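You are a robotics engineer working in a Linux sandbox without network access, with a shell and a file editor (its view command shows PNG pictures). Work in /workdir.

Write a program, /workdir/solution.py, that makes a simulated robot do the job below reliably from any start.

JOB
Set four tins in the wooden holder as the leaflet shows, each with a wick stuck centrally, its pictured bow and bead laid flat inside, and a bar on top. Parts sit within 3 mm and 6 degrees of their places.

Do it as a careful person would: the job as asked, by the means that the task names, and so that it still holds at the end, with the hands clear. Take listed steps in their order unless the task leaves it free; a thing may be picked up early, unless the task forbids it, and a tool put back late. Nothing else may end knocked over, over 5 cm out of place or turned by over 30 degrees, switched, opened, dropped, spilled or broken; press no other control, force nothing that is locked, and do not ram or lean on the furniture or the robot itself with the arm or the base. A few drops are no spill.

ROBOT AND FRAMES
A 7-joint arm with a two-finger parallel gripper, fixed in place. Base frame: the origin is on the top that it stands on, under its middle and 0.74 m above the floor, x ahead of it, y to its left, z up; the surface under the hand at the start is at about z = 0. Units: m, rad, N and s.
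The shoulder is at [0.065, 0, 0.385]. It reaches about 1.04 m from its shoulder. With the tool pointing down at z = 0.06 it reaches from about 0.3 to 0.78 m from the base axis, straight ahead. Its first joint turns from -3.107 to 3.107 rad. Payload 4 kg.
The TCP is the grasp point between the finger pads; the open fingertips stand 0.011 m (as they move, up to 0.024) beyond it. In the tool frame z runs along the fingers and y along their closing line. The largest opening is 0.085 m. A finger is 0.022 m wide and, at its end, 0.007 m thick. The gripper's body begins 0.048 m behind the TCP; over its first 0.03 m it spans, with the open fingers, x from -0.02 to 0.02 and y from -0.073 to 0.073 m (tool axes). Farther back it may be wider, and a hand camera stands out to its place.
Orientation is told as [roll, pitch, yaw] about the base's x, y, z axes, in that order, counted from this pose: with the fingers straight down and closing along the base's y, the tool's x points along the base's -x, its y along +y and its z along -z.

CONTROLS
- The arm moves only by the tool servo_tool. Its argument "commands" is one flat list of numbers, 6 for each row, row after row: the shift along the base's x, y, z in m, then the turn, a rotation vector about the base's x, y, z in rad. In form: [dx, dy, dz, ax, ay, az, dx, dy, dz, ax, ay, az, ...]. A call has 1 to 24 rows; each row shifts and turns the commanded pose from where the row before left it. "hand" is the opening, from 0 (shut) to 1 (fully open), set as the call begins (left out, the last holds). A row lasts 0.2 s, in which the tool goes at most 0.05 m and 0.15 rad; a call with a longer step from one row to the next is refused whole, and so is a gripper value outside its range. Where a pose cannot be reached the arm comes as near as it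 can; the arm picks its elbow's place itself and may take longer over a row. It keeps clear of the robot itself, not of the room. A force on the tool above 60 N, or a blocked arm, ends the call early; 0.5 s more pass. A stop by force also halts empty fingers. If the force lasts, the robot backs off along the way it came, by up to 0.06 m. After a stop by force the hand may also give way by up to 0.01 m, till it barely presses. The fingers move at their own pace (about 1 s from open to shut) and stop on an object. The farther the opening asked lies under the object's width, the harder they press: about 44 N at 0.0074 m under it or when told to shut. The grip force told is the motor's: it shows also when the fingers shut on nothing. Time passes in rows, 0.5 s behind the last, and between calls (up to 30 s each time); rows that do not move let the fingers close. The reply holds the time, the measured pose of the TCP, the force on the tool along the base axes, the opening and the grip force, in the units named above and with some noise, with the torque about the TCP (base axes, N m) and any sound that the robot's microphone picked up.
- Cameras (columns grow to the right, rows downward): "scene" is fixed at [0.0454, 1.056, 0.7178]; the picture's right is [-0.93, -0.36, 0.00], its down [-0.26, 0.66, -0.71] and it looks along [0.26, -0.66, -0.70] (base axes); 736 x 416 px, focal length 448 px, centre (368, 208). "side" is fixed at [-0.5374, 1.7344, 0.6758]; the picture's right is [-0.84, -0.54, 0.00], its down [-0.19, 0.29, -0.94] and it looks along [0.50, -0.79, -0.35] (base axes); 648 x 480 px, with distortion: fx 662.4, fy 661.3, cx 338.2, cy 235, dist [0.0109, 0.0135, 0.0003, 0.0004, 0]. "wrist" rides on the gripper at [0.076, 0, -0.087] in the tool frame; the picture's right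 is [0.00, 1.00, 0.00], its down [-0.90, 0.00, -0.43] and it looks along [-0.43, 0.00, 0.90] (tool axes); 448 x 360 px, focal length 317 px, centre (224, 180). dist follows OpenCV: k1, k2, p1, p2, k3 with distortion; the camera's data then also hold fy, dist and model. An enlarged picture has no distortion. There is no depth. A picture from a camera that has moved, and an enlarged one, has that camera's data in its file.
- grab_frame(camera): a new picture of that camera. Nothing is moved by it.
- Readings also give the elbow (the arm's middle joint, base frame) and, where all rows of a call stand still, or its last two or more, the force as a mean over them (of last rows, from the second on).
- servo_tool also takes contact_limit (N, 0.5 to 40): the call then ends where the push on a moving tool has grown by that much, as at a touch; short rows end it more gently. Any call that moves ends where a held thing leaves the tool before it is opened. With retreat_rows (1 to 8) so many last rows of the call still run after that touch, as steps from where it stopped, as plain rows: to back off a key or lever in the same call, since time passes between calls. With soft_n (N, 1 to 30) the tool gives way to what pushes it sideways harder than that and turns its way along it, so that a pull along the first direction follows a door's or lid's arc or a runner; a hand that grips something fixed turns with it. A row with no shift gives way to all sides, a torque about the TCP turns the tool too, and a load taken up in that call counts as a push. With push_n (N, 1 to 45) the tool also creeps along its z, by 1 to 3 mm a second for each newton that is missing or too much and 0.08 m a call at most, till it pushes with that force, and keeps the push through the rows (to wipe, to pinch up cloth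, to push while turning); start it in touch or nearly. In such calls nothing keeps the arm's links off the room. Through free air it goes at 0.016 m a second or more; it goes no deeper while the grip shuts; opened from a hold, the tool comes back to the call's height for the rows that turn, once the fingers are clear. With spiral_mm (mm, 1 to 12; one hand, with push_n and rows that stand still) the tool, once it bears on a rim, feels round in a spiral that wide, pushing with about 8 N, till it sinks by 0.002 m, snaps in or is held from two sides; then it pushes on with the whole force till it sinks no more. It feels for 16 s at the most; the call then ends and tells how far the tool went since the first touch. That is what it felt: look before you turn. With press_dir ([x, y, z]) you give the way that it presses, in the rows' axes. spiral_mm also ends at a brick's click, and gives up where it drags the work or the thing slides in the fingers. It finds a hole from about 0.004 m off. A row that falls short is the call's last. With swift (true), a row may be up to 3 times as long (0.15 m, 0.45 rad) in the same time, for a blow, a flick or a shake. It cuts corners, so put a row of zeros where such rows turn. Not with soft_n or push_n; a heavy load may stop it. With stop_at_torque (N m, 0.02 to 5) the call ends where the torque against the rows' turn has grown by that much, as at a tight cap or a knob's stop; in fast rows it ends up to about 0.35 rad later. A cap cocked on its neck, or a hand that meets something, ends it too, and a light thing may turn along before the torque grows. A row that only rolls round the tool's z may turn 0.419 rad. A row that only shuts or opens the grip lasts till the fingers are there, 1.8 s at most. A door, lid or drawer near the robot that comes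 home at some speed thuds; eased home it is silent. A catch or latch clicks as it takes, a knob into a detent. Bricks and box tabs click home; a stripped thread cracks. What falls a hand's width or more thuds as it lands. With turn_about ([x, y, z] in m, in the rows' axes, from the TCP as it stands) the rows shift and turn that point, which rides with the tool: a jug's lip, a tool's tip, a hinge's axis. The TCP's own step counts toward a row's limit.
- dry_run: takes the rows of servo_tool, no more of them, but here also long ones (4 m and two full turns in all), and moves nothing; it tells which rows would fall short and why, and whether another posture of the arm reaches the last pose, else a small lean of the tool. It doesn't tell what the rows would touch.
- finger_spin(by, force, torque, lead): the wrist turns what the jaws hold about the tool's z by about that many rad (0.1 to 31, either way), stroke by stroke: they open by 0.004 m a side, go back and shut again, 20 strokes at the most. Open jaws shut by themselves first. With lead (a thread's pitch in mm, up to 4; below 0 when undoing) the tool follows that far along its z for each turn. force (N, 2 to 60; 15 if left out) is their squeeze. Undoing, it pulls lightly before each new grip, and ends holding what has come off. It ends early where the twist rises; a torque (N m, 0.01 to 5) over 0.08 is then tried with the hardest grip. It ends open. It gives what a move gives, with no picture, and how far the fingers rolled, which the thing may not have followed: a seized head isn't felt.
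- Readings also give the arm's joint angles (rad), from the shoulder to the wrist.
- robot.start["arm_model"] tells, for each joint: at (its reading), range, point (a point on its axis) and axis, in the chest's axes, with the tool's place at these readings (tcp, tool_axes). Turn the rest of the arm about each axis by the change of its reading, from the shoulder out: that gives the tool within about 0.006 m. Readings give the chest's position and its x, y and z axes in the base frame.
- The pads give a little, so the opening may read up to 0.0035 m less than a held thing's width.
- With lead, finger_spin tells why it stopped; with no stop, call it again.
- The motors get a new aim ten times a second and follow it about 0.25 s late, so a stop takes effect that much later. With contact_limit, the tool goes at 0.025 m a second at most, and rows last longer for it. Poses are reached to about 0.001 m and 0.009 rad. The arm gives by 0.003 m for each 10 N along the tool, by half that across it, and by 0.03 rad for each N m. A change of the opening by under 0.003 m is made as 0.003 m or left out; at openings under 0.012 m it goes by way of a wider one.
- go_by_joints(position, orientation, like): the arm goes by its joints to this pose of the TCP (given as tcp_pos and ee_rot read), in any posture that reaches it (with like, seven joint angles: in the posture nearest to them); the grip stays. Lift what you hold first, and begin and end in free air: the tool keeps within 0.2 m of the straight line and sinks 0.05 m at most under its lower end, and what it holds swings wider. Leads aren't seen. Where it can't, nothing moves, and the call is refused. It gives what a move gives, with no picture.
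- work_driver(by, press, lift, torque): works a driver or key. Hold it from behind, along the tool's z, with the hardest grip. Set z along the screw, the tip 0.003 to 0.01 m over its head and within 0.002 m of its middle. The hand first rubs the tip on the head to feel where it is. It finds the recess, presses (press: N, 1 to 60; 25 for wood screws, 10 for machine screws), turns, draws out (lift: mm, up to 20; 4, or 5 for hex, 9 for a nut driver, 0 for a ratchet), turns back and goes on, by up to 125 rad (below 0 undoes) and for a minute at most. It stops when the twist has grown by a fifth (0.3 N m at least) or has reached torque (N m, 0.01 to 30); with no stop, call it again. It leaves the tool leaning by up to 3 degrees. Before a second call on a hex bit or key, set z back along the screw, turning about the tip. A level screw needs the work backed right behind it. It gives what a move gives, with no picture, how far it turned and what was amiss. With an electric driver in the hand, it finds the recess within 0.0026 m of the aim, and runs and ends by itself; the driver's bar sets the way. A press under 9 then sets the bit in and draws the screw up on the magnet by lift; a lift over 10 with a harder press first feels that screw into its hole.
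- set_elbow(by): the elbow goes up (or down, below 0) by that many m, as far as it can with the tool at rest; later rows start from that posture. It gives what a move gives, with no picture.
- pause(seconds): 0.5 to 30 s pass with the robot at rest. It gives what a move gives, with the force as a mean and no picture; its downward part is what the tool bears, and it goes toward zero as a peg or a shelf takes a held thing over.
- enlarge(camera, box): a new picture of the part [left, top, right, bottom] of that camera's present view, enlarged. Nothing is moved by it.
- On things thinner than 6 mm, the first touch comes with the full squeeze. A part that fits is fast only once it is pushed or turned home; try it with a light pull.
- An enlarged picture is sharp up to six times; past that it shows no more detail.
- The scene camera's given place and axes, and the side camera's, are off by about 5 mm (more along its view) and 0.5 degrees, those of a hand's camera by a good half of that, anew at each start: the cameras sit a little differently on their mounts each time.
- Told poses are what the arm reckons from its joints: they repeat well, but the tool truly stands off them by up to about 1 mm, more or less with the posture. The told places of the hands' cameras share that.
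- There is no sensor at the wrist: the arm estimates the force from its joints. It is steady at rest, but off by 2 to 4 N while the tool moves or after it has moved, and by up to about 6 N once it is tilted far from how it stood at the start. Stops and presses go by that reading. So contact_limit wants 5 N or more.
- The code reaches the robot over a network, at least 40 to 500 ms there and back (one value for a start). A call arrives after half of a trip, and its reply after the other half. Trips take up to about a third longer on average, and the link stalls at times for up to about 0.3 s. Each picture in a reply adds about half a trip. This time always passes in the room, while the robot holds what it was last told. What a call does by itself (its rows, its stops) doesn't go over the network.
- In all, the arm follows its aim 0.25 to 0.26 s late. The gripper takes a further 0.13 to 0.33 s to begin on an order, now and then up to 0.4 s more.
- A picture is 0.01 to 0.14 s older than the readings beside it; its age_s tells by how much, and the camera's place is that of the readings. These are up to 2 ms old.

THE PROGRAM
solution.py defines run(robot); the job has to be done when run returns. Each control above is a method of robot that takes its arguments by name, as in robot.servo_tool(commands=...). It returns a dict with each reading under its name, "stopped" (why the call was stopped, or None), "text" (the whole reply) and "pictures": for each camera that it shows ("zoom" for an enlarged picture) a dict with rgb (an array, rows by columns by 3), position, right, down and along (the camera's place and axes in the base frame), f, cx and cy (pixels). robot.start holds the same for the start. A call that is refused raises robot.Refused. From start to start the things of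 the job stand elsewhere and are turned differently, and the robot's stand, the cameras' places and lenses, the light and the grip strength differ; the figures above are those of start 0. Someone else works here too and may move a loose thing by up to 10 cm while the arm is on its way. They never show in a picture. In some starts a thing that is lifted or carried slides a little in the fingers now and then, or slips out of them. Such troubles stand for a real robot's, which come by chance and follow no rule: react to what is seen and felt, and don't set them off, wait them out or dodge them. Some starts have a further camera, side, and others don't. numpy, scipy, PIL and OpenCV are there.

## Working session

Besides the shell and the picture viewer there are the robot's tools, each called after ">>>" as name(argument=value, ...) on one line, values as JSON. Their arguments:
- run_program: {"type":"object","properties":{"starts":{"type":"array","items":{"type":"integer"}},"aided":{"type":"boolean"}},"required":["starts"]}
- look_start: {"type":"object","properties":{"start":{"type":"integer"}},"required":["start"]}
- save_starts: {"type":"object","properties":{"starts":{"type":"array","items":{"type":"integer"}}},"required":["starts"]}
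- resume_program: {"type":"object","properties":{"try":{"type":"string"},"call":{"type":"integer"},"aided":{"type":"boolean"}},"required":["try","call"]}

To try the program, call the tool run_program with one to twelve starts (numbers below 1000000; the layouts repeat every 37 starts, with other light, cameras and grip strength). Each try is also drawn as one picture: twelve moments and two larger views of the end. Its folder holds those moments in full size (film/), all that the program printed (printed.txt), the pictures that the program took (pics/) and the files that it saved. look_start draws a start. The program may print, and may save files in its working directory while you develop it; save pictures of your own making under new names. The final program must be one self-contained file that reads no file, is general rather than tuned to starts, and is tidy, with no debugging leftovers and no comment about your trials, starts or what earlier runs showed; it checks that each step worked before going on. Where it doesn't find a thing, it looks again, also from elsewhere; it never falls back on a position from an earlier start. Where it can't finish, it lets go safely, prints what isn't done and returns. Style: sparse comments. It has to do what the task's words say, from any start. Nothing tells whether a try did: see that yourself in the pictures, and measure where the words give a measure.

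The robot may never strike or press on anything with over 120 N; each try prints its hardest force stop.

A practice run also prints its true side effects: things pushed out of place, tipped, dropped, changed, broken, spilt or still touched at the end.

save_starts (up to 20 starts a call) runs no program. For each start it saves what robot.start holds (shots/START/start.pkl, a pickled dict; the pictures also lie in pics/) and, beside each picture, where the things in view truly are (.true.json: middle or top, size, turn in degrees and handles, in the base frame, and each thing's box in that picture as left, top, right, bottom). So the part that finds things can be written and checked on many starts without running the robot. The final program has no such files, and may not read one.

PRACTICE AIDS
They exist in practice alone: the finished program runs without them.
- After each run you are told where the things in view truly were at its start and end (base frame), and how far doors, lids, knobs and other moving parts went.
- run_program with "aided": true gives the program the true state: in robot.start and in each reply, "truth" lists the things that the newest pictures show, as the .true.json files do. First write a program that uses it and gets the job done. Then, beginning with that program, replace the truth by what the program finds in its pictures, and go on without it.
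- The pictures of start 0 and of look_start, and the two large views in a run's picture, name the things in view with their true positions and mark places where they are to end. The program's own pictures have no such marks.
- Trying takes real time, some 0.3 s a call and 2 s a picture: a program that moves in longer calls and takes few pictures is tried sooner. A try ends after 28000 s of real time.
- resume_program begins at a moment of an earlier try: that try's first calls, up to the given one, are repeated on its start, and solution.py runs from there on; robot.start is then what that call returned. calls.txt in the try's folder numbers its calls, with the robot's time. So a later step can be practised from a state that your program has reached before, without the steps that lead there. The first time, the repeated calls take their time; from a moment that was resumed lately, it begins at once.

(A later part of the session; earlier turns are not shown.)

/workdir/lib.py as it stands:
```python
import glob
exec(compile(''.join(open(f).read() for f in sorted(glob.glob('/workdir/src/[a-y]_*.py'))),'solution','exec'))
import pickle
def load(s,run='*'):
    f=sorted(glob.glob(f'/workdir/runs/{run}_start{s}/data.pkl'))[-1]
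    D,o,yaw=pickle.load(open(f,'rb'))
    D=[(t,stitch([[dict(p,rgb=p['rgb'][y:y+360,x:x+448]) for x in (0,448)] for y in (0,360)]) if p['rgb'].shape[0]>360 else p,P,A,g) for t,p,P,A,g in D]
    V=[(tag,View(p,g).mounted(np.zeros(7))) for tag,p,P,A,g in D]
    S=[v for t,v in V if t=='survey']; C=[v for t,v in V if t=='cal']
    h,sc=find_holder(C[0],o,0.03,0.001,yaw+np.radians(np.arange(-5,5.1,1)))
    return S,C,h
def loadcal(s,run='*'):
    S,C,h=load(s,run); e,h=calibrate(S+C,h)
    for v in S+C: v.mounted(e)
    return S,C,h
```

```bash
cd /workdir; cat src/e_world.py src/f_grips.py
```

```text
# ---------------------------------------------------------------- what stands on the bench

STAND = np.array([-0.083, -0.123, 0.058]), np.array([0.123, 0.223, 0.101])
POLE = np.array([-0.085, 0.145, 0.0]), np.array([-0.015, 0.215, 0.7])
TRAY_HALF, TRAY_FLOOR, TRAY_RIM = np.array([0.097, 0.054]), 0.004, 0.008
CARD_HALF, CARD_TOP = np.array([0.092, 0.0225]), 0.006
LEAFLET_WIDTH, LEAFLET_HEIGHT, LEAFLET_SLOPE = 0.42, 0.3, np.radians(62)


def find_slab(views, area, palette, half):
    """A pale-edged, flat rectangle of the given size, or None."""
    grid = Grid(*area, 0.0025)
    edge, count = mosaic(views, grid, 0.007, palette.grey)
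    taken, _ = mosaic(views, grid, 0.007, lambda view: 1 - palette.bare(view))
    taken[count == 0] = 0.5
    scores, yaws = best_turn(grid.step, 0.125, np.radians(np.arange(0, 180, 2)), lambda local: (
        mean_under(edge, inside(local, half) & ~inside(local, half - 0.004)) / 3
        + mean_under(taken, inside(local, half)) * 2 / 3
        - mean_under(taken, inside(local, half + 0.008) & ~inside(local, half + 0.001))))
    for row, col in summits(scores, 0.65, 20):
        return Frame(grid.place(col, row), grid.frame.yaw + yaws[row, col])
    return None


def find_leaflet(views, holder, palette):
    """The middle of the leaflet's foot, with x pointing behind it, or None."""
    grid = Grid(holder, 0.6, 0.004)
    bare, count = mosaic(views, grid, 0.002, palette.bare)
    grey, _ = mosaic(views, grid, 0.002, palette.grey)
    sheet = np.float32((count > 0) * grey * (1 - bare))

    def score(local):
        depth, along = local[..., 0], abs(local[..., 1]) - LEAFLET_WIDTH / 2
        return (mean_under(sheet, (abs(depth - 0.005) < 0.005) & (along < 0))
                + mean_under(bare, (abs(depth + 0.005) < 0.005) & (along < 0))
                + mean_under(bare, (abs(depth - 0.005) < 0.005) & (abs(along - 0.02) < 0.02)) / 2) / 2.5

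    scores, yaws = best_turn(grid.step, 0.26, np.radians(np.arange(0, 360, 1.5)), score)
    for row, col in summits(scores, 0.8, 30):
        return Frame(grid.place(col, row), holder.yaw + yaws[row, col])
    return None


def lies_on(frame, half, points):
    return inside(frame.into(points), half) if frame else np.zeros(np.shape(points)[:-1], bool)


def shell(low, high, step):
    points = lattice(low, high, step)
    return points[np.any(np.isclose(points, low) | np.isclose(points, high), axis=1)]


def body_points(part):
    if part.kind == "wick":
        return np.vstack([part.foot + np.outer(np.linspace(0, WICK_H, 15), part.axis), tab_ring(part.foot, part.axis, 12)])
    if part.kind == "tin":
        return part.foot + np.vstack([ring(TIN_R, TIN_H, 48), ring(0.026, TIN_H / 2), ring(TIN_FOOT_R, 0)])
    if part.kind == "bead":
        return part.foot + np.vstack([ring(BEAD_R, BEAD_MID, 10), ring(0.004, 2 * BEAD_MID - 0.001, 5)])
    half, top = (BAR_HALF, BAR_H) if part.kind == "bar" else (BOW_HALF, BOW_H)
    return part.frame.out(lattice(-half, half, 0.005), part.foot[2] + top)


def hull_points(part):
    """Points round all that a part hides from above."""
    points = body_points(part)
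    if part.kind == "wick":
        return points
    points = np.vstack([points, points - np.outer(points[:, 2] - part.foot[2], UP) * (part.kind != "bead")])
    return (points[:, None] + ring(0.001, 0, 4)).reshape(-1, 3)


def box_gap(local, boxes):
    """The least distance of points from the boxes; below 0 inside one."""
    least = 1.0
    for low, high in boxes:
        beyond = np.maximum(np.subtract(low, local), local - high)
        worst = beyond.max(1)
        k = worst < min(least, 0.04)
        if k.any():
            least = min(least, np.where(worst[k] < 0, worst[k], np.linalg.norm(np.maximum(beyond[k], 0), axis=1)).min())
    return min(least, 0.04)


class World:
    """The holder, the tray, the loose parts and whatever else is in the hand's way."""

    def __init__(self, views, holder):
        self.holder, self.area = holder, (holder, 0.45)
        self.palette = Palette(views, holder)
        self.leaflet = find_leaflet(views, holder, self.palette)
        self.parts = []
        self.map(views)

    def map(self, views):
        """Carves away all the space through which a camera has seen the bare top."""
        self.tray, self.card = (find_slab(views, self.area, self.palette, half) for half in (TRAY_HALF, CARD_HALF))
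        self.grid = grid = Grid(self.holder, 0.6, 0.004)
        points = grid.points(0)
        clear = {view: cv2.erode(np.maximum(self.palette.bare(view), self.palette.wooden(view)), np.ones((2, 2)))
                 for view in views}
        known = self.on_holder(points, 0.006) | lies_on(self.tray, TRAY_HALF + 0.006, points)
        known |= lies_on(self.card, CARD_HALF + 0.006, points)
        known |= np.all((points[..., :2] > STAND[0][:2] - 0.03) & (points[..., :2] < STAND[1][:2] + 0.03), -1)
        for tin in spot_tins(views, self.area, self.palette):
            if fit_rim(showing(views, tin.middle), tin).score > 0.4:
                known |= np.linalg.norm(points - tin.foot, axis=-1) < TIN_R + 0.012
        behind = np.zeros(grid.shape, bool)
        if self.leaflet:
            behind = inside(self.leaflet.into(points) - [0.15, 0], [0.152, LEAFLET_WIDTH / 2 + 0.004])

        share, count = mosaic(views, grid, 0.004, clear.get)
        solid = ndimage.binary_opening((share * count < 0.5) & ~known & ~behind, np.ones((5, 5)))
        self.heights = np.zeros(grid.shape)
        blobs, _ = ndimage.label(solid)
        big = np.bincount(blobs.ravel())[blobs] * grid.step ** 2 > 0.005
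        levels = np.arange(0.008, 0.275, 0.012)
        cloud = []
        for z in levels:
            self.heights[solid] = z
            share, count = mosaic(views, grid, z, clear.get)
            above = solid & (share * count < 0.5) & (big | (z < 0.04))
            skin = solid & ~ndimage.binary_erosion(above, iterations=2, border_value=1)
            cloud.append(points[::2, ::2][skin[::2, ::2]] + z * UP)
            solid = above
        self.heights[behind] = 0.3
        cloud += [shell(*STAND, 0.012), shell(*POLE, 0.02)]
        if self.leaflet:
            face = lattice((0, -LEAFLET_WIDTH / 2), (LEAFLET_HEIGHT, LEAFLET_WIDTH / 2), 0.008)
            cloud.append(self.leaflet.out(face * [np.cos(LEAFLET_SLOPE), 1]) + np.outer(face[:, 0] * np.sin(LEAFLET_SLOPE), UP))
        self.furniture = np.vstack(cloud)

        top = lattice(HOLDER_LOW, HOLDER_HIGH, 0.005)
        top = top[np.linalg.norm(top[:, None] - POCKETS, axis=2).min(1) > POCKET_R]
        low = [self.holder.out(top, HOLDER_TOP)]
        if self.card:
            low.append(self.card.out(lattice(-CARD_HALF, CARD_HALF, 0.005), CARD_TOP))
        if self.tray:
            low.append(self.tray.out(shell(-TRAY_HALF + 0.001, TRAY_HALF - 0.001, 0.004), TRAY_RIM))
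        self.fixtures = np.vstack(low)

    def on_holder(self, points, margin=0.0):
        local = self.holder.into(points)
        return np.all((local > HOLDER_LOW - margin) & (local < HOLDER_HIGH + margin), -1)

    def pocket(self, k):
        return self.holder.out(POCKETS[k], POCKET_FLOOR)

    def cell(self, point):
        col, row = np.clip(self.grid.cell(point).round().astype(int), 0, 2 * self.grid.mid)
        return row, col

    def cluttered(self, point):
        return self.heights[self.cell(point)] > 0

    def tin_at(self, point):
        return next((tin for tin in self.of("tin") if apart(tin.foot, point) < TIN_R - 0.004), None)

    def floor(self, point):
        """The height of what a small thing at this place rests on."""
        if self.tin_at(point):
            return self.tin_at(point).foot[2] + TIN_FLOOR
        if self.on_holder(point):
            return POCKET_FLOOR if min(apart(self.pocket(k), point) for k in range(4)) < POCKET_R else HOLDER_TOP
        if lies_on(self.tray, TRAY_HALF, point):
            return TRAY_FLOOR
        return CARD_TOP if lies_on(self.card, CARD_HALF, point) else 0.0

    def of(self, kind, placed=None):
        return [part for part in self.parts if part.kind == kind and placed in (None, part.placed)]

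    def obstacles(self, skip=(), berth=0.001):
        """A function that tells how near the hand, with its load, comes to anything."""
        small = np.vstack([self.fixtures] + [body_points(part) for part in self.parts if part not in skip])

        def clearance(pose, gap, load=()):
            boxes = finger_boxes(gap) + body_boxes(gap) + list(load)
            least = lowest(pose, body_boxes(gap))
            for points, size in ((self.furniture, 0.005), (small, berth)):
                near = points[(abs(points - pose.out([0, 0, -0.13])) < 0.25).all(1)]
                local = pose.into(near)
                local = local[(abs(local[:, :2]) < 0.14).all(1) & (local[:, 2] < 0.11)]
                if len(local):
                    least = min(least, box_gap(local, boxes) - size)
            return least

        return clearance


# ---------------------------------------------------------------- ways to take a part

KNOT_X = 0.0013


@dataclass
class Grip:
    pose: Pose
    wide: float  # the opening on the way in and out
    width: float  # the opening on the part
    squeeze: float  # the opening asked
    cost: float
    direct: bool = False  # whether the part can go to its place in this grip
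    rights: bool = False  # whether it serves to stand a lying wick up

    @property
    def hover(self):
        return self.pose.backed(0.065)


def pad_on(point, axes, gap, across=0.0, back=0.0):
    """The pose that brings a spot between the pads, `back` from their tips, to a point."""
    return Pose(point - axes @ np.array([across, 0, tip_reach(gap) - back]), axes)


def pitched(side, degrees):
    """Tool axes leaning about the closing line; above 0 the hand leans away from its camera."""
    return tool_axes(side, np.radians(degrees), side + np.pi)


def low_corner(degrees):
    return -PAD_HALF * np.clip(degrees / 25, -1, 1)


def tips_at(pose, gaps, z):
    return pose.moved((z - min(lowest(pose, finger_boxes(gap)) for gap in gaps)) * UP)


def carried(pose, part, foot, yaw):
    """The pose that keeps the hand's hold on a part when that is at another place."""
    spin = turn((yaw - part.yaw) * UP)
    return Pose(foot + spin @ (pose.p - part.foot), spin @ pose.axes)


def all_round(count=24):
    return np.arange(count) * 2 * np.pi / count


def tin_grips(tin, world):
    for side, lean in itertools.product(all_round(), (0, 10, -10, 20, -20, 30, -30, 38, 45)):
        pose = pad_on(tin.foot + (TIN_H - 0.0005) * UP, pitched(side, lean), 0.057, back=0.0115)
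        for wide in (0.072, 0.066):
            yield Grip(pose, wide, 0.0572, 0.054, abs(lean) / 30 + (wide < 0.07) * 0.5, direct=abs(lean) <= 30)


def wick_grips(wick, world):
    if not wick.lying:
        for side, lean in itertools.product(all_round(), (0, 10, -10, 20, -20, 30, -30)):
            pose = pad_on(wick.foot + 0.042 * wick.axis, pitched(side, lean), 0.0023, back=0.01)
            yield Grip(pose, 0.018, 0.0023, 0.0, abs(lean) / 30, direct=lean == 0 and wick.axis[2] > np.cos(0.06))
        return
    for flip in (0, 1):
        side, sign = wick.yaw + flip * np.pi, 2 * flip - 1
        if wick.foot[2] < TAB_R + 0.0015 and world.floor(wick.foot + WICK_H * wick.axis) == 0 and wick.axis[2] < -0.08:
            for lean in (44, 40):
                pose = pad_on(wick.foot + 0.034 * wick.axis, pitched(side, sign * lean), 0.0023, low_corner(sign * lean))
                yield Grip(tips_at(pose, [0.0023], 0.0), 0.016, 0.0023, 0.0, (44 - lean) / 10 - 1, rights=True)
        for spot, lean, wide in itertools.product((0.02, 0.025, 0.03, 0.036, 0.044), (0, 15, -15, 30, -30), (0.014, 0.009)):
            point = wick.foot + spot * wick.axis
            pose = pad_on(point, pitched(side, lean), 0.0023, low_corner(lean))
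            yield Grip(tips_at(pose, [0.0023], max(world.floor(point), point[2] - 0.003)), wide, 0.0023, 0.0,
                       1.5 + abs(lean) / 30 + abs(spot - 0.025) * 30 + (wide < 0.01) * 0.4)


def bow_grips(bow, world):
    """The pads take the tips of the loops with their very edge, so that they fit into the tin."""
    for flip, lean in itertools.product((0, 1), (0, 8, -8, 16, -16, 24, -24)):
        side = bow.yaw + flip * np.pi
        edge = (1 - 2 * flip) if lean == 0 else -np.sign(lean)
        outward = edge * (1 - 2 * flip)
        corner = bow.frame.out([KNOT_X + outward * (0.0007 if lean == 0 else 0.003), 0], bow.foot[2] + 0.002)
        yield Grip(pad_on(corner, pitched(side, lean), 0.0229, edge * PAD_HALF), 0.032, 0.0229, 0.019,
                   abs(lean) / 30, direct=lean == 0)


def bead_grips(bead, world):
    """The pads take the bead with a corner. In a tin they straddle the wick, and a slight lean keeps them above the bow."""
    tin = world.tin_at(bead.foot)
    if tin:
        for aside, flip in itertools.product((0, 0.15, -0.15, 0.3, -0.3), (0, 1)):
            inward = heading(tin.foot - bead.foot) + aside
            corner = bead.foot + (BEAD_MID - 0.0015) * UP - 0.002 * unit(inward)
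            pose = pad_on(corner, pitched(inward + flip * np.pi, 6.5 - 13 * flip), 0.0148, (2 * flip - 1) * PAD_HALF)
            yield Grip(pose, 0.0172, 0.0148, 0.011, 2 * abs(aside) + 0.3 * flip)
        return
    for side, (lean, edge) in itertools.product(all_round(), ((0, -1), (0, 1), (16, -1), (-16, 1), (26, -1), (-26, 1))):
        beyond, below = (0.003, 0.0025) if lean else (0.0025, 0.0015)
        corner = bead.foot + (BEAD_MID - below) * UP + edge * beyond * unit(side)
        yield Grip(pad_on(corner, pitched(side, lean), 0.0148, edge * PAD_HALF), 0.022, 0.0148, 0.011,
                   abs(lean) / 30 + 0.3 * (edge > 0), direct=not lean)


def bar_grips(bar, world):
    for flip, lean, roll in itertools.product((0, np.pi), (0, 10, -10, 20, -20, 30, -30, 38, 44), (0, 12, -12)):
        for side, shifts, wide, width in ((bar.yaw + flip, (0, 0.015, -0.015, 0.028, -0.028), 0.026, 0.014),
                                          (bar.yaw + flip + np.pi / 2, (0, 0.005, -0.005), FULL_GAP, 0.076)):
            if roll and width > 0.02 or world.tin_at(bar.foot) and (lean or roll):
                continue
            axes = pitched(side, lean) @ turn([np.radians(roll), 0, 0])
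            for shift in shifts:
                across = low_corner(lean) * (1 if width < 0.02 else 0.7)
                pose = pad_on(bar.foot + 0.004 * UP + shift * unit(side), axes, width, across)
                plain = not (lean or roll)
                yield Grip(tips_at(pose, (wide, width), bar.foot[2] + (0.004 if plain else 0.0015)), wide, width,
                           width - 0.003, abs(lean) / 30 + abs(roll) / 8 + abs(shift) * 20 + 0.5 * (width > 0.02),
                           direct=abs(lean) <= 10 and not roll and not shift and width < 0.02)


GRIPS = {"tin": tin_grips, "wick": wick_grips, "bow": bow_grips, "bead": bead_grips, "bar": bar_grips}


def strain(pose):
    """How near a pose takes the arm to its stops, or to rolling its forearm over."""
    _, below, beside = wrist_bend(pose)
    return (0.5 * (pose.twist / 2.75) ** 4 + 0.3 * ramp(np.hypot(*pose.wrist[:2]), 0.28, 0.25)
            + 0.8 * ramp(abs(beside) - 0.7 * max(below, 0), 0.03, 0.25))


def risk(room):
    return 1.5 * ramp(room, 0.007, 0.0) + (4 - 1000 * room if room < 0 else 0)
```

```bash
cd /workdir; ./lg 070 2 200 | tail -n +151 | grep -v "^[0-9]*s \(glide\|feel\|look #\)" | cut -c1-210 | head -120; ls runs/070_start2 | head -30; cat runs/070_start2/printed.txt
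```

```text
994s INSPECT #92 2 | tin [-0.06 -0.6 ] 0.0 m0.20 s1.00 | wick [-2.22 -0.32] 0.0 m0.75 s1.00 | bow [12.37 -0.48] 0.8 m1.12 s0.91
1019s INSPECT #94 2 | tin [-0.26 -0.59] 0.0 m0.22 s1.00 | wick [-2.28 -0.23] 0.0 m0.77 s1.00 | bow [11.45 -0.54] 0.8 m0.90 s0.91
1019s PLAN 3 bow [ -26.8 -152.91 4. ] yaw 20.1 sc 0.83 cost 0.0 DTrue RFalse lean [ 0. -0. 0.] twist -0.53 w 0.032
1036s took gap 0.0228 18.9 q [ 0.1 0.7 0. 2.3 -0. 0.1 -0.5]
1061s INSPECT #99 3 | tin [ 0.06 -0.51] 0.0 m0.17 s1.00 | wick [-1.95 -0.01] 0.0 m0.69 s1.00 | bow [10.86 -0.58] -0.6 m0.69 s0.91
1087s INSPECT #101 3 | tin [ 0.59 -0.06] 0.0 m0.20 s1.00 | wick [-1.35 0.43] 0.0 m0.67 s1.00 | bow [12.38 0.05] -0.9 m1.10 s0.89
1111s INSPECT #103 3 | tin [-0.31 -0.14] 0.0 m0.11 s1.00 | wick [-2.2 0.11] 0.0 m0.73 s1.00 | bow [11.03 -0.52] -0.7 m0.80 s0.90
1111s PLAN 0 bead [ -68.76 -199.01 4. ] yaw -107.6 sc 0.86 cost 0.0 DTrue RFalse lean [ 0. -0. 0.] twist 0.17 w 0.022
1130s took gap 0.0143 20.1 q [ 0.1 0.7 -0. 2.4 0.9 0. -0.7]
1152s INSPECT #108 0 | tin [-0.24 -0.32] 0.0 m0.13 s1.00 | wick [-2.06 -0.15] 0.0 m0.69 s1.00 | bow [11.36 0.45] 0.8 m0.90 s0.93 | bead [-14.14 0. ] 0.0 m0.51 s0.96
1152s PLAN 1 bead [ -26.83 -198.91 4. ] yaw -99.6 sc 0.81 cost 0.0 DTrue RFalse lean [ 0. -0. 0.] twist 0.02 w 0.022
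1172s took gap 0.0143 17.0 q [-0.1 0.7 -0.1 2.3 0.8 0.1 -0.7]
1195s INSPECT #113 1 | tin [-0.15 0.45] 0.0 m0.16 s1.00 | wick [-1.54 0.32] 0.0 m0.52 s0.89 | bow [11.03 0.01] 1.1 m0.76 s0.95 | bead [-16.13 1.51] 0.0 minf s0.91
1195s W withdraw 1 ('bead',)
1195s PLAN None bead [29.87 44.51 8. ] yaw 45.0 sc 0.91 cost 0.0 DFalse RFalse lean [-5. -4. 0.] twist -1.14 w 0.0172
1218s took gap 0.015 18.4 q [ 0.2 0.9 -0.1 1.6 0.3 0.6 -1.4]
1233s parked
1238s INSPECT #116 1 | tin [-0.62 -0.14] 0.0 m0.21 s1.00 | wick [-2.21 -0.41] 0.0 m0.75 s0.82 | bow [ 9.94 -0.67] 0.2 m0.62 s0.95
1264s INSPECT #118 1 | tin [-0.57 -0.03] 0.0 m0.19 s1.00 | wick [-1.89 -0.17] 0.0 m0.63 s0.78 | bow [11.45 -0.02] 0.3 m0.99 s0.95
1290s INSPECT #120 1 | tin [-0.57 -0.11] 0.0 m0.19 s1.00 | wick [-0.98 -0.16] 0.0 m0.33 s0.74 | bow [10.91 -0.83] 0.5 m0.87 s0.95
1319s INSPECT #122 1 | tin [-0.69 -0.07] 0.0 m0.23 s1.00 | wick [-1.92 -0.21] 0.0 m0.64 s0.80 | bow [11.27 -0.75] 0.5 m1.00 s0.95
1348s INSPECT #124 1 | tin [-0.58 -0.06] 0.0 m0.19 s1.00 | wick [-0.99 -0.14] 0.0 m0.33 s0.73 | bow [11.34 0.61] 0.7 m0.98 s0.95
1374s INSPECT #126 1 | tin [-0.62 -0.04] 0.0 m0.21 s1.00 | wick [-1.92 -0.16] 0.0 m0.64 s0.79 | bow [10.64 -1.25] 0.7 m0.87 s0.95
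1402s INSPECT #128 1 | tin [-0.84 -0.19] 0.0 m0.29 s1.00 | wick [-1.17 -0.29] 0.0 m0.40 s0.78 | bow [11.31 -0.21] 0.8 m1.03 s0.95
1424s INSPECT #130 1 | tin [-0.64 -0.13] 0.0 m0.22 s1.00 | wick [-0.99 -0.21] 0.0 m0.34 s0.74 | bow [11.38 -0.7 ] 0.8 m1.01 s0.95
1449s INSPECT #132 1 | tin [-0.6 -0.1] 0.0 m0.20 s1.00 | wick [-2.37 -0.13] 0.0 m0.79 s0.88 | bow [11.92 -0.37] 0.9 m1.14 s0.95
1490s W roll True [ 4.61 3.17 -0. ] 
1514s W stood True 
1514s PLAN 1 bead [-158.9 24.75 0. ] yaw 135.0 sc 0.91 cost 0.0 DTrue RFalse lean [ 0. -0. 0.] twist -0.07 w 0.022
1533s took gap 0.015 18.7 q [ 0.5 0.9 -0.2 1.9 0.3 0.5 -0.3]
1557s INSPECT #143 1 | tin [-0.12 -0.45] 0.0 m0.16 s1.00 | wick [-1.52 -1.15] 0.0 m0.64 s0.78 | bow [9.37 9.13] 45.8 m7.63 s0.95 | bead [-7.56 11.39] 0.0 minf s0.91
1557s W withdraw 1 ('bead',)
1557s PLAN None bead [38.44 54.39 8. ] yaw -102.8 sc 0.91 cost 0.0 DFalse RFalse lean [-6. 1. 0.] twist -2.08 w 0.0172
!! bead 2: something is in the way of a bead
1668s STOCK 795 
1682s INSPECT #146 1 | tin [-0.11 -0.02] 0.0 m0.04 s1.00 | wick [-0.32 -0.36] 0.0 m0.16 s0.81 | bow [9.33 9.26] 45.7 m7.62 s0.96 | bead [-7.61 11.77] 0.0 minf s0.91
1682s W withdraw 1 ('bead',)
1682s PLAN None bead [38.39 54.77 8. ] yaw -123.8 sc 0.91 cost 0.0 DFalse RFalse lean [-6. 1. 0.] twist -2.08 w 0.0172
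1706s took gap 0.0129 18.4 q [ 0.5 1. 0.3 1.5 -0.2 0.8 -1.9]
1724s parked
1729s INSPECT #149 1 | tin [-0.39 0.64] 0.0 m0.25 s1.00 | wick [-0.62 0.33] 0.0 m0.23 s0.84 | bow [9.52 7.77] 42.9 m7.15 s0.95
1729s W withdraw 1 ('bead',)
1756s INSPECT #151 1 | tin [-0.38 0.3 ] 0.0 m0.16 s1.00 | wick [-0.6 0.05] 0.0 m0.20 s0.91 | bow [10.45 2.68] 29.1 m4.84 s0.95
1783s INSPECT #153 1 | tin [-0.63 0.05] 0.0 m0.21 s1.00 | wick [-0.84 -0.23] 0.0 m0.29 s0.92 | bow [10.81 -0.24] 15.2 m2.54 s0.95
1808s INSPECT #155 1 | tin [-0.56 -0.01] 0.0 m0.19 s1.00 | wick [-0.76 -0.26] 0.0 m0.27 s0.91 | bow [11.8 -0.97] 0.9 m1.14 s0.95
1834s INSPECT #157 1 | tin [-0.59 0.03] 0.0 m0.20 s1.00 | wick [-1.7 -0.67] 0.0 m0.61 s0.88 | bow [11.32 -0.52] 1.2 m0.98 s0.95
1861s INSPECT #159 1 | tin [-0.55 0.03] 0.0 m0.18 s1.00 | wick [-1.76 -0.76] 0.0 m0.64 s0.90 | bow [11.89 0.16] 0.2 m1.12 s0.95
1887s INSPECT #161 1 | tin [-0.61 -0.05] 0.0 m0.20 s1.00 | wick [-1.83 -0.88] 0.0 m0.67 s0.90 | bow [10.97 -0.81] 0.7 m0.90 s0.95
1916s INSPECT #163 1 | tin [-0.52 0.06] 0.0 m0.18 s1.00 | wick [-0.73 -0.17] 0.0 m0.25 s0.91 | bow [11.77 0.47] 0.8 m1.08 s0.95
1942s INSPECT #165 1 | tin [-0.56 0.03] 0.0 m0.19 s1.00 | wick [-0.76 -0.2 ] 0.0 m0.26 s0.83 | bow [11.31 -0.69] 1.2 m0.97 s0.95
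1984s W roll True [-5.47 6.91 -0. ] 
2024s W roll True [11.31 0. -0. ] 
2062s W roll True [11.21 1.49 -0. ] 
2098s W roll True [-2.59 -2.59 -0. ] 
2122s W stood True 
2122s PLAN 1 bead [-145.16 25.54 0. ] yaw 15.0 sc 0.87 cost 0.0 DTrue RFalse lean [ 0. -0. 0.] twist -0.04 w 0.022
2141s took gap 0.0143 19.7 q [ 0.7 0.8 0.2 1.9 -0.3 0.5 0.2]
2165s INSPECT #185 1 | tin [-0.29 -0.06] 0.0 m0.10 s1.00 | wick [-0.51 -0.33] 0.0 m0.20 s0.84 | bow [11.55 -0.76] 1.3 m0.96 s0.95 | bead [-15.31 0.25] 0.0 m0.91 s0.91
2165s PLAN 2 bead [ 57.47 -199.2 4. ] yaw 169.2 sc 0.84 cost 0.0 DTrue RFalse lean [ 0. -0. 0.] twist -0.34 w 0.022
2183s took gap 0.0139 18.8 q [-0. 0.8 0.2 2.1 -0.5 0.3 0.2]
2204s INSPECT #190 2 | tin [-0.23 -0.72] 0.0 m0.25 s1.00 | wick [-2.41 -0.46] 0.0 m0.82 s1.00 | bow [11.82 0.46] 0.2 m1.07 s0.91 | bead [-14.27 3.06] 0.0 minf s0.93
2204s W withdraw 2 ('bead',)
2204s PLAN None bead [ 31.73 -39.94 8. ] yaw 45.0 sc 0.93 cost 0.0 DFalse RFalse lean [-6. -3. 0.] twist -1.25 w 0.0172
2231s took gap 0.0139 18.7 q [ 0.4 0.8 0.3 1.9 -0.3 0.4 -0.9]
2247s parked
2252s INSPECT #193 2 | tin [-0.35 -0.59] 0.0 m0.23 s1.00 | wick [-2.37 -0.32] 0.0 m0.80 s1.00 | bow [12.63 -1.93] -0.5 m1.36 s0.91
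2252s W withdraw 2 ('bead',)
2283s INSPECT #195 2 | tin [-0.55 -0.11] 0.0 m0.19 s1.00 | wick [-2.61 0.04] 0.0 m0.87 s1.00 | bow [11.16 -0.93] 0.4 m0.94 s0.91
2309s INSPECT #197 2 | tin [-0.63 0.05] 0.0 m0.21 s1.00 | wick [-2.49 0.38] 0.0 m0.84 s1.00 | bow [11.06 -0.28] 0.4 m0.90 s0.91
2336s INSPECT #199 2 | tin [-0.63 0.02] 0.0 m0.21 s1.00 | wick [-2.32 0.19] 0.0 m0.78 s1.00 | bow [11.07 0.68] 0.4 m0.92 s0.92
2373s W roll True [ 2.02 -4.03 -0. ] 
2389s W stood True 
2389s PLAN 2 bead [-155.08 -21.17 0. ] yaw 135.0 sc 0.87 cost 0.0 DTrue RFalse lean [ 0. -0. 0.] twist -0.04 w 0.022
2409s took gap 0.0139 19.3 q [ 0.5 0.8 -0. 2. 0.1 0.3 -0.1]
2432s INSPECT #210 2 | tin [-0.64 0.04] 0.0 m0.21 s1.00 | wick [-2.07 0.09] 0.0 m0.69 s1.00 | bow [11.03 0.7 ] 0.4 m0.91 s0.91 | bead [-13.83 0.56] 0.0 m0.45 s0.93
2432s PLAN 3 bead [ 15.34 -199.48 4. ] yaw -150.0 sc 0.83 cost 0.0 DTrue RFalse lean [ 0. -0. 0.] twist 0.1 w 0.022
2449s took gap 0.0143 17.4 q [-0.1 0.7 -0. 2.2 0.1 0.2 -0. ]
2474s INSPECT #215 3 | tin [-0.18 -0.38] 0.0 m0.14 s1.00 | wick [-1.99 -0.34] 0.0 m0.67 s1.00 | bow [11.28 -0.83] 0.2 m0.84 s0.89 | bead [-16.11 -2.58] 0.0 minf s0.92
2474s W withdraw 3 ('bead',)
2474s PLAN None bead [-62.11 -45.58 8. ] yaw 45.0 sc 0.92 cost 0.0 DFalse RFalse lean [-4. -5. 0.] twist -1.03 w 0.0172
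2497s took gap 0.0139 18.7 q [ 0.3 0.8 -0.2 2.1 0.7 0.3 -1.7]
2513s parked
2520s INSPECT #218 3 | tin [-0.35 -0.3 ] 0.0 m0.15 s1.00 | wick [-1.96 0.22] 0.0 m0.66 s0.77 | bow [10.94 -0.21] 0.3 m0.78 s0.90
2546s INSPECT #220 3 | tin [-0.27 -0.29] 0.0 m0.13 s1.00 | wick [-2.12 -0.02] 0.0 m0.71 s1.00 | bow [11.83 0.09] 0.3 m1.02 s0.90
2572s INSPECT #222 3 | tin [-0.3 -0.28] 0.0 m0.14 s1.00 | wick [-2.11 -0.19] 0.0 m0.71 s1.00 | bow [11.05 -0.73] 0.3 m0.81 s0.90
2611s W roll True [ 1.15 4.61 -0. ] 
2629s W stood True 
2629s PLAN 3 bead [-162.12 -37.41 0. ] yaw 105.0 sc 0.86 cost 0.0 DTrue RFalse lean [ 0. -0. 0.] twist -0.04 w 0.022
2654s took gap 0.0143 18.3 q [ 0.4 0.8 -0.2 2.1 0.4 0.3 -0.4]
2681s INSPECT #233 3 | tin [-0.23 0.42] 0.0 m0.16 s1.00 | wick [-2.11 0.56] 0.0 m0.73 s1.00 | bow [11.35 1.07] 1.2 m0.89 s0.89 | bead [-14.37 -2.68] 0.0 m1.15 s0.92
2681s W withdraw 3 ('bead',)
2681s PLAN None bead [-60.37 -45.68 8. ] yaw 45.0 sc 0.92 cost 0.0 DFalse RFalse lean [-4. -5. 0.] twist -0.95 w 0.0172
2700s took gap 0.0143 19.6 q [ 0.2 0.8 -0.2 2.1 0.8 0.3 -1.7]
2714s parked
2734s UNFLIP [0.22, 0.452, -0.031, 2.059, 0.023, 0.625, -0.068]
2737s INSPECT #236 3 | tin [-0.37 0.22] 0.0 m0.14 s0.99 | wick [-2.02 0.68] 0.0 m0.71 s0.81 | bow [11.14 1.2 ] 1.0 m0.90 s0.90
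2756s W stood True 
2756s PLAN 3 bead [-159.54 -40.29 0. ] yaw 105.0 sc 0.85 cost 0.0 DTrue RFalse lean [ 0. -0. 0.] twist -0.04 w 0.022
2776s took gap 0.0143 19.1 q [ 0.5 0.8 -0. 2.1 0. 0.3 -0.1]
2801s INSPECT #244 3 | tin [-0.36 0.1 ] 0.0 m0.13 s1.00 | wick [-2.11 0.18] 0.0 m0.71 s1.00 | bow [11.21 1.02] 1.0 m0.91 s0.90 | bead [-13.89 -0.03] 0.0 m0.43 s0.92
2801s PLAN 0 bar [-144.9 118.47 0. ] yaw 44.5 sc 0.88 cost 0.0 DTrue RFalse lean [ 0. -0. 0.] twist -0.61 w 0.026
2823s took gap 0.0139 20.9 q [ 0.4 1. -0.4 1.5 0.5 0.7 -1. ]
2849s INSPECT #250 0 | tin [-0.4 -0.34] 0.0 m0.18 s1.00 | wick [-2.21 -0.17] 0.0 m0.74 s1.00 | bow [11.31 0.44] 0.8 m0.94 s0.93 | bead [-14.21 -0.01] 0.0 m0.54 s0.96 | bar [-2.58 0.41] 0.4 m0.87 s1.00
2849s PLAN 1 bar [ 162.39 -233.13 0. ] yaw 59.7 sc 0.85 cost 0.0 DTrue RFalse lean [ 0. -0. 0.] twist 0.63 w 0.026
2870s took gap 0.0139 20.0 q [-0.5 0.9 -0.2 1.9 0.3 0.4 0.3]
2892s INSPECT #256 1 | tin [-0.27 -0.05] 0.0 m0.09 s1.00 | wick [-0.49 -0.33] 0.0 m0.20 s0.84 | bow [11.66 -0.7 ] 1.3 m0.99 s0.92 | bead [-15.15 0.3 ] 0.0 m0.86 s0.93 | bar [-1.49 -0.14] 1.1 m0.50 s0.
2892s PLAN 2 bar [ 81.51 200.15 0. ] yaw 155.1 sc 0.91 cost 0.0 DTrue RFalse lean [ 0. -0. 0.] twist -1.51 w 0.026
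2911s took gap 0.0139 20.2 q [ 0.4 1.3 0.2 0.7 -0.3 1.2 -1.4]
2936s INSPECT #262 2 | tin [-0.61 0.09] 0.0 m0.21 s1.00 | wick [-2.05 0.14] 0.0 m0.68 s1.00 | bow [11.1 0.8] 0.4 m0.93 s0.93 | bead [-13.74 0.68] 0.0 m0.44 s0.95 | bar [-1.37 0.29] 0.9 m0.47 s0.99
2936s PLAN 3 bar [ 29.83 305.12 0. ] yaw 174.8 sc 0.93 cost 0.83 DFalse RFalse lean [ 6. -8. 0.] twist 0.29 w 0.085
2956s took gap 0.0762 19.4 q [ 0.3 1.4 -0.2 0.6 0.2 1.1 0.3]
2970s parked
2970s PLAN 3 bar [-160. 140. 0.] yaw 165.0 sc 1.00 cost 0.0 DTrue RFalse lean [ 0. -0. 0.] twist 1.46 w 0.026
2989s took gap 0.0139 20.2 q [ 0.5 1. -0.3 1.5 0.3 0.7 1.2]
3013s INSPECT #269 3 | tin [-0.33 0.21] 0.0 m0.13 s0.99 | wick [-2.08 0.29] 0.0 m0.70 s1.00 | bow [11.17 1.15] 1.0 m0.89 s0.92 | bead [-13.76 0.1 ] 0.0 minf s0.93 | bar [-1.31 0.7 ] -0.4 m0.50 s1.00
3013s W withdraw 3 ('bar',)
3013s PLAN None bar [-47.31 -42.3 30. ] yaw 89.6 sc 1.00 cost 0.0 DTrue RFalse lean [ 0. -0. 0.] twist 0.48 w 0.026
3032s took gap 0.0139 19.2 q [ 0.3 0.7 0. 2. -0. 0.4 0.5]
3043s parked
3048s INSPECT #272 3 | tin [-0.37 0.22] 0.0 m0.14 s1.00 | wick [-2.11 0.66] 0.0 m0.74 s0.79 | bow [11.14 1.16] 1.0 m0.90 s0.91 | bead [-13.91 0.1 ] 0.0 minf s0.92
calls.txt
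film
film.png
log.txt
pics
printed.txt
solution.py
state_bar0_1705.pkl
state_bar1_1736.pkl
state_bar2_1764.pkl
state_bar3_1790.pkl
state_bar3_1810.pkl
state_bar3_1838.pkl
state_bar3_1938.pkl
state_bar3_1965.pkl
state_bar3_2068.pkl
state_bar3_2095.pkl
state_bar3_2197.pkl
state_bar3_2230.pkl
state_bar3_2311.pkl
state_bar3_2339.pkl
state_bar3_2427.pkl
state_bar3_2455.pkl
state_bead0_714.pkl
state_bead1_1078.pkl
state_bead1_1229.pkl
state_bead1_739.pkl
state_bead1_766.pkl
state_bead1_917.pkl
state_bead1_972.pkl
bead 2: something is in the way of a bead
Stopping: bead 4 does not come right
Not done: bead 4, bar 4
real 1619
```

```bash
cd /workdir; cat exp/dev.py; cat vv.py; cat lg last tr res.sh build.sh
```

```text
import time, pickle
np.set_printoptions(suppress=True, linewidth=200, precision=2)
class PK(pickle.Pickler):
    def persistent_id(self,o):
        if isinstance(o,type) and globals().get(o.__name__) is o: return o.__name__
class UP_(pickle.Unpickler):
    def persistent_load(self,name): return globals()[name]
import builtins
class Proxy:
    def __init__(s,r): s.r,s.n,s.truth=r,0,None
    def __getattr__(s,k):
        f=getattr(s.r,k)
        if k in('start','Refused'): return f
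        def g(**kw):
            s.n+=1; rep=f(**kw)
            if k not in('enlarge','grab_frame','dry_run'):
                c=np.reshape(kw.get('commands',[0]*6),(-1,6))
                builtins.print(s.n,f"{rep['clock']:.0f}s",k[:5],len(c),np.round(c.sum(0)*1000,1),'->',np.round(np.array(rep['tcp_pos'])*1000,1),np.round(np.array(rep['ee_rot'])*1000),'q',np.round(rep['joint angles'],2),'F',np.round(rep['wrist_force']),rep['finger_gap'],(rep['stopped'] or '')[:60],file=TRACE,flush=True)
            if rep.get('truth') and k in('enlarge','grab_frame'): s.truth=rep['truth']
            return rep
        return g
def run(robot):
    global TRACE; TRACE=open('trace.txt','w')
    robot=Proxy(robot)
    if 'STATES' in globals():
        globals()['STATE']=STATES[min(STATES,key=lambda t:abs(t-robot.r.start['clock']))]
        robot.start=dict(robot.r.start,pictures={'wrist':dict(rgb=np.zeros((360,448,3)),f=316.9,cx=224.,cy=180.)})
    job = Job(robot); job.patience=4; t0=time.time(); LOG=open('log.txt','w'); VIEWS=[]
    def log(*a): print(f'{job.arm.reply["clock"]:.0f}s', *a, file=LOG, flush=True)
    def loc(p):
        h=job.world.holder
        return f'{p.kind} {np.append(h.into(p.foot),p.foot[2])*1000} yaw {np.degrees(wrap(p.yaw-h.yaw)):.1f}'+(f' ax {p.axis}' if p.kind=='wick' else '')+f' sc {p.score:.2f}'
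    def hook(obj,name,after):
        f=getattr(obj,name)
        def g(*a,**k):
            r=f(*a,**k); after(r,*a,**k); return r
        setattr(obj,name,g)
    hook(job,'take_stock',lambda r,v:(log('STOCK',round(time.time()-t0),*['\n    '+loc(p) for p in job.world.parts if not p.placed]),pickle.dump(([(x.rgb.clip(0,255).astype(np.uint8),x.told,x.f,x.centre,x.gap) for x in v],job.mount,job.holder.origin,job.holder.yaw),open(f'survey{job.surveys}.pkl','wb'))))
    hook(job,'apply',lambda r,m,h,v:log('mount',m*1000,h.origin*1000,np.degrees(h.yaw)))
    hook(job,'plan',lambda r,ps,k:log('PLAN',k,loc(r[0]),'cost',round(r[1].cost,2),'direct',r[1].direct,'rights',r[1].rights,'lean',np.degrees(r[1].pose.tilt).round(),'twist',round(r[1].pose.twist,2),'w',r[1].wide))
    n=[0]
    def true(p):
        T=robot.truth; T=T.get('things',[]) if isinstance(T,dict) else T or []
        T=[t for t in T if p.kind==t['name'].split()[-1]]
        if not T: return ''
        t=min(T,key=lambda t:apart(t['centre'],p.middle)); h=job.world.holder
        if apart(t['centre'],p.middle)>0.03: return ''
        return f"TRUE {np.append(h.into(np.array(t['centre'])),t['centre'][2])*1000} yaw {np.degrees(wrap(np.radians(t['yaw']+90)-h.yaw)):.0f} tilt {t['tilt']}"
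    def seen(r,p,**k): log('  look #%d'%n[0],loc(r),'d',np.round(job.world.holder.into(r.foot)-job.world.holder.into(p.foot),5)*1000,round(np.degrees(wrap(r.yaw-p.yaw)),1),true(r))
    step=job.step; job.true=true
    def dumped(kind,k):
        PK(open(f'state_{kind}{k}_{robot.n}.pkl','wb')).dump({a:getattr(job,a) for a in('mount','world','done','holder','ghosts','surveys','play')}); step(kind,k)
    job.step=dumped
    hook(job,'look_at',seen)
    def keep(r,*a): VIEWS.append((r.rgb.astype(np.uint8),r.told,r.f,r.centre,r.gap)); n[0]=len(VIEWS)-1
    hook(job,'close_up',keep)
    hook(job,'feel',lambda r,by:log('  feel',by*1000,r,'z',round(job.arm.pose.p[2]*1000,1),'F',job.arm.force))
    hook(job,'take',lambda r,*a:log('  took gap',job.arm.gap,job.arm.reply['grip_force'],'q',np.round(job.arm.reply['joint angles'],1)))
    hook(job,'lifts_tin',lambda r,k:log('  lifts',r))
    hook(job.arm,'glide',lambda r,g,w:log('  glide left',round((g.p-job.arm.pose.p)@w*1000,2)))
    def insp(r,k):
        f=Frame(job.world.pocket(k),job.holder.yaw)
        log('INSPECT #%d'%n[0],k,*[f"| {p.kind} {f.into(p.foot)*1000} {np.degrees(job.twist_off(p)):.1f} m{job.misfit(p,k):.2f} s{p.score:.2f}"+(' t'+true(p).split()[-1] if true(p) else '') for p in job.contents(k)])
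    hook(job,'inspect',insp)
    hook(job.arm,'unflip',lambda r:log('  UNFLIP',job.arm.reply['joint angles']))
    hook(job,'roll',lambda r,b,by:log('  W roll',r,by*1000,true(b)[-9:]))
    hook(job,'stand_up',lambda r,b:log('  W stood',r,true(b)[-9:]))
    hook(job,'withdraw',lambda r,k,*a:log('  W withdraw',k,a))
    hook(job,'park',lambda r:log('  parked'))
    hook(job,'study',lambda r,w:log('  studied',loc(w)))
    hook(job.arm,'note',lambda r,rep:r and log('  STOP',r[:150],'gap',rep['finger_gap']))
    hook(job.arm,'can_follow',lambda r,p:r or log('  dry run says no'))
    globals()['print']=lambda *a,**k:(builtins.print(*a,**k), k.get('file') or builtins.print('!!',*a,file=LOG,flush=True))
    try:
        if 'STATE' in globals():
            import io,zlib,base64
            job.__dict__.update(UP_(io.BytesIO(zlib.decompress(base64.b64decode(STATE)))).load())
            job.arm.level=job.mount[6]; job.arm.note(job.arm.reply); job.arm.rest(1)
            experiment(job,log)
        else: job.get_bearings(); job.work()
    except (Trouble, robot.Refused) as trouble:
        print(f"Stopping: {trouble}")
    finally:
        job.finish()
        pickle.dump((VIEWS,job.mount,job.holder.origin,job.holder.yaw),open('views.pkl','wb'))
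        print('real',round(time.time()-t0))
from lib import *
from tools import *
def views(run):
    V,mount,o,yaw=pickle.load(open(run+'/views.pkl','rb'))
    return [mk(v,mount) for v in V],Frame(o,yaw)
def mk(v,mount):
    rgb,told,f,c,gap=v
    return View(dict(rgb=rgb,position=told[0],right=told[1][0],down=told[1][1],along=told[1][2],f=f,cx=c[0]+.5,cy=c[1]+.5),gap).mounted(mount)
def survey(run,n=1):
    V,mount,o,yaw=pickle.load(open(f'{run}/survey{n}.pkl','rb'))
    return [mk(v,mount) for v in V],Frame(o,yaw)
def bgr(v,mask=False):
    im=v.rgb.clip(0,255).astype(np.uint8)[:,:,::-1].copy()
    if mask:
        cs,_=cv2.findContours(np.uint8(v.free<.5),cv2.RETR_LIST,cv2.CHAIN_APPROX_NONE); cv2.drawContours(im,cs,-1,(0,0,255),1)
    return im
def dots(im,v,pts,col=(0,255,0)):
    for p in v.project(pts): cv2.circle(im,tuple(int(round(x*8)) for x in p),8,col,-1,cv2.LINE_AA,3)
    return im
import re
np.set_printoptions(suppress=True,precision=2,linewidth=200)
def looks(run):
    V,h=views(run); L={}
    for l in open(run+'/log.txt'):
        m=re.search(r'look #(\d+) (\w+) \[(.*?)\] yaw (\S+)(?: ax \[(.*?)\])?',l)
        if m:
            x=np.array(m[3].split(),float)/1000
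            L[int(m[1])]=Part(m[2],h.out(x[:2],x[2]),h.yaw+np.radians(float(m[4])),np.array(m[5].split(),float) if m[5] else UP)
    return V,h,L
def show(run,ks,cols=3,scale=1.0,marks=True):
    V,h,L=looks(run); ims=[]
    for k in ks:
        im=bgr(V[k],marks)
        if k in L and marks: dots(im,V[k],body_points(L[k]))
        cv2.putText(im,str(k),(3,14),0,.5,(0,255,255)); ims.append(im)
    montage(ims,cols,scale=scale)
def crop(v,p,half,out=330):
    c=v.project(p); r=half*v.scale(p); s=out/2/r
    M=np.array([[s,0,out/2-s*c[0]],[0,s,out/2-s*c[1]]])
    im=cv2.warpAffine(bgr(v),M,(out,out),flags=cv2.INTER_CUBIC)
    def mark(P,col=(0,255,0)):
        for q in v.project(P)*s+M[:,2]: cv2.circle(im,tuple(int(x) for x in q),1,col,-1)
        return im
    return im,mark
#!/bin/bash
grep -v '^    ' runs/$1_start$2/log.txt | sed "s,STOP stopped in row.*as much as was asked.*gap,touch gap,; s,direct ,D,; s,rights ,R," | grep -v ' touch gap' | tr -s " " | cut -c1-${3:-210}
#!/bin/bash
r=$(ls -d runs/*_start* | tail -1); echo $r; grep -E "${1:- W |INSP|!!}" $r/log.txt | tr -s ' ' | sed 's/ 0.0 m/ m/g; s/ s[01]\.[0-9]*//g; s/ q .*//; s/INSPECT/I/; s/ t0//g' | cut -c1-${2:-230}
#!/bin/bash
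cat runs/$1_start$2/trace.txt | tr -s ' ' | sed 's/servo //; s/\[ /[/g; s/\. / /g; s/\.\]/]/g; s/ \]/]/g' | awk -v m=${5:-0} "\$1>=$3 && \$1<=$4 && (\$3>=m || \$3!~/^[0-9]/)" | cut -c1-190
#!/bin/bash
# res.sh RUN "STARTS" KINDk EXPFILE
./build.sh exp/dev.py; cat $4 >> solution.py; echo 'STATES={}' >> solution.py
for s in $2; do f=$(ls runs/$1_start$s/state_$3_*.pkl | head -1); n=${f##*_}; n=${n%.pkl}; echo $f
python - >> solution.py <<P
import zlib,base64,re
t=[l for l in open('runs/$1_start$s/trace.txt') if int(l.split()[0])<=$n][-1].split()[1][:-1]
print('STATES[%s]='%t,base64.b64encode(zlib.compress(open('$f','rb').read())))
P
done; ls -la solution.py
#!/bin/bash
cat src/[a-y]_*.py ${1:-src/z_run.py} > solution.py
```

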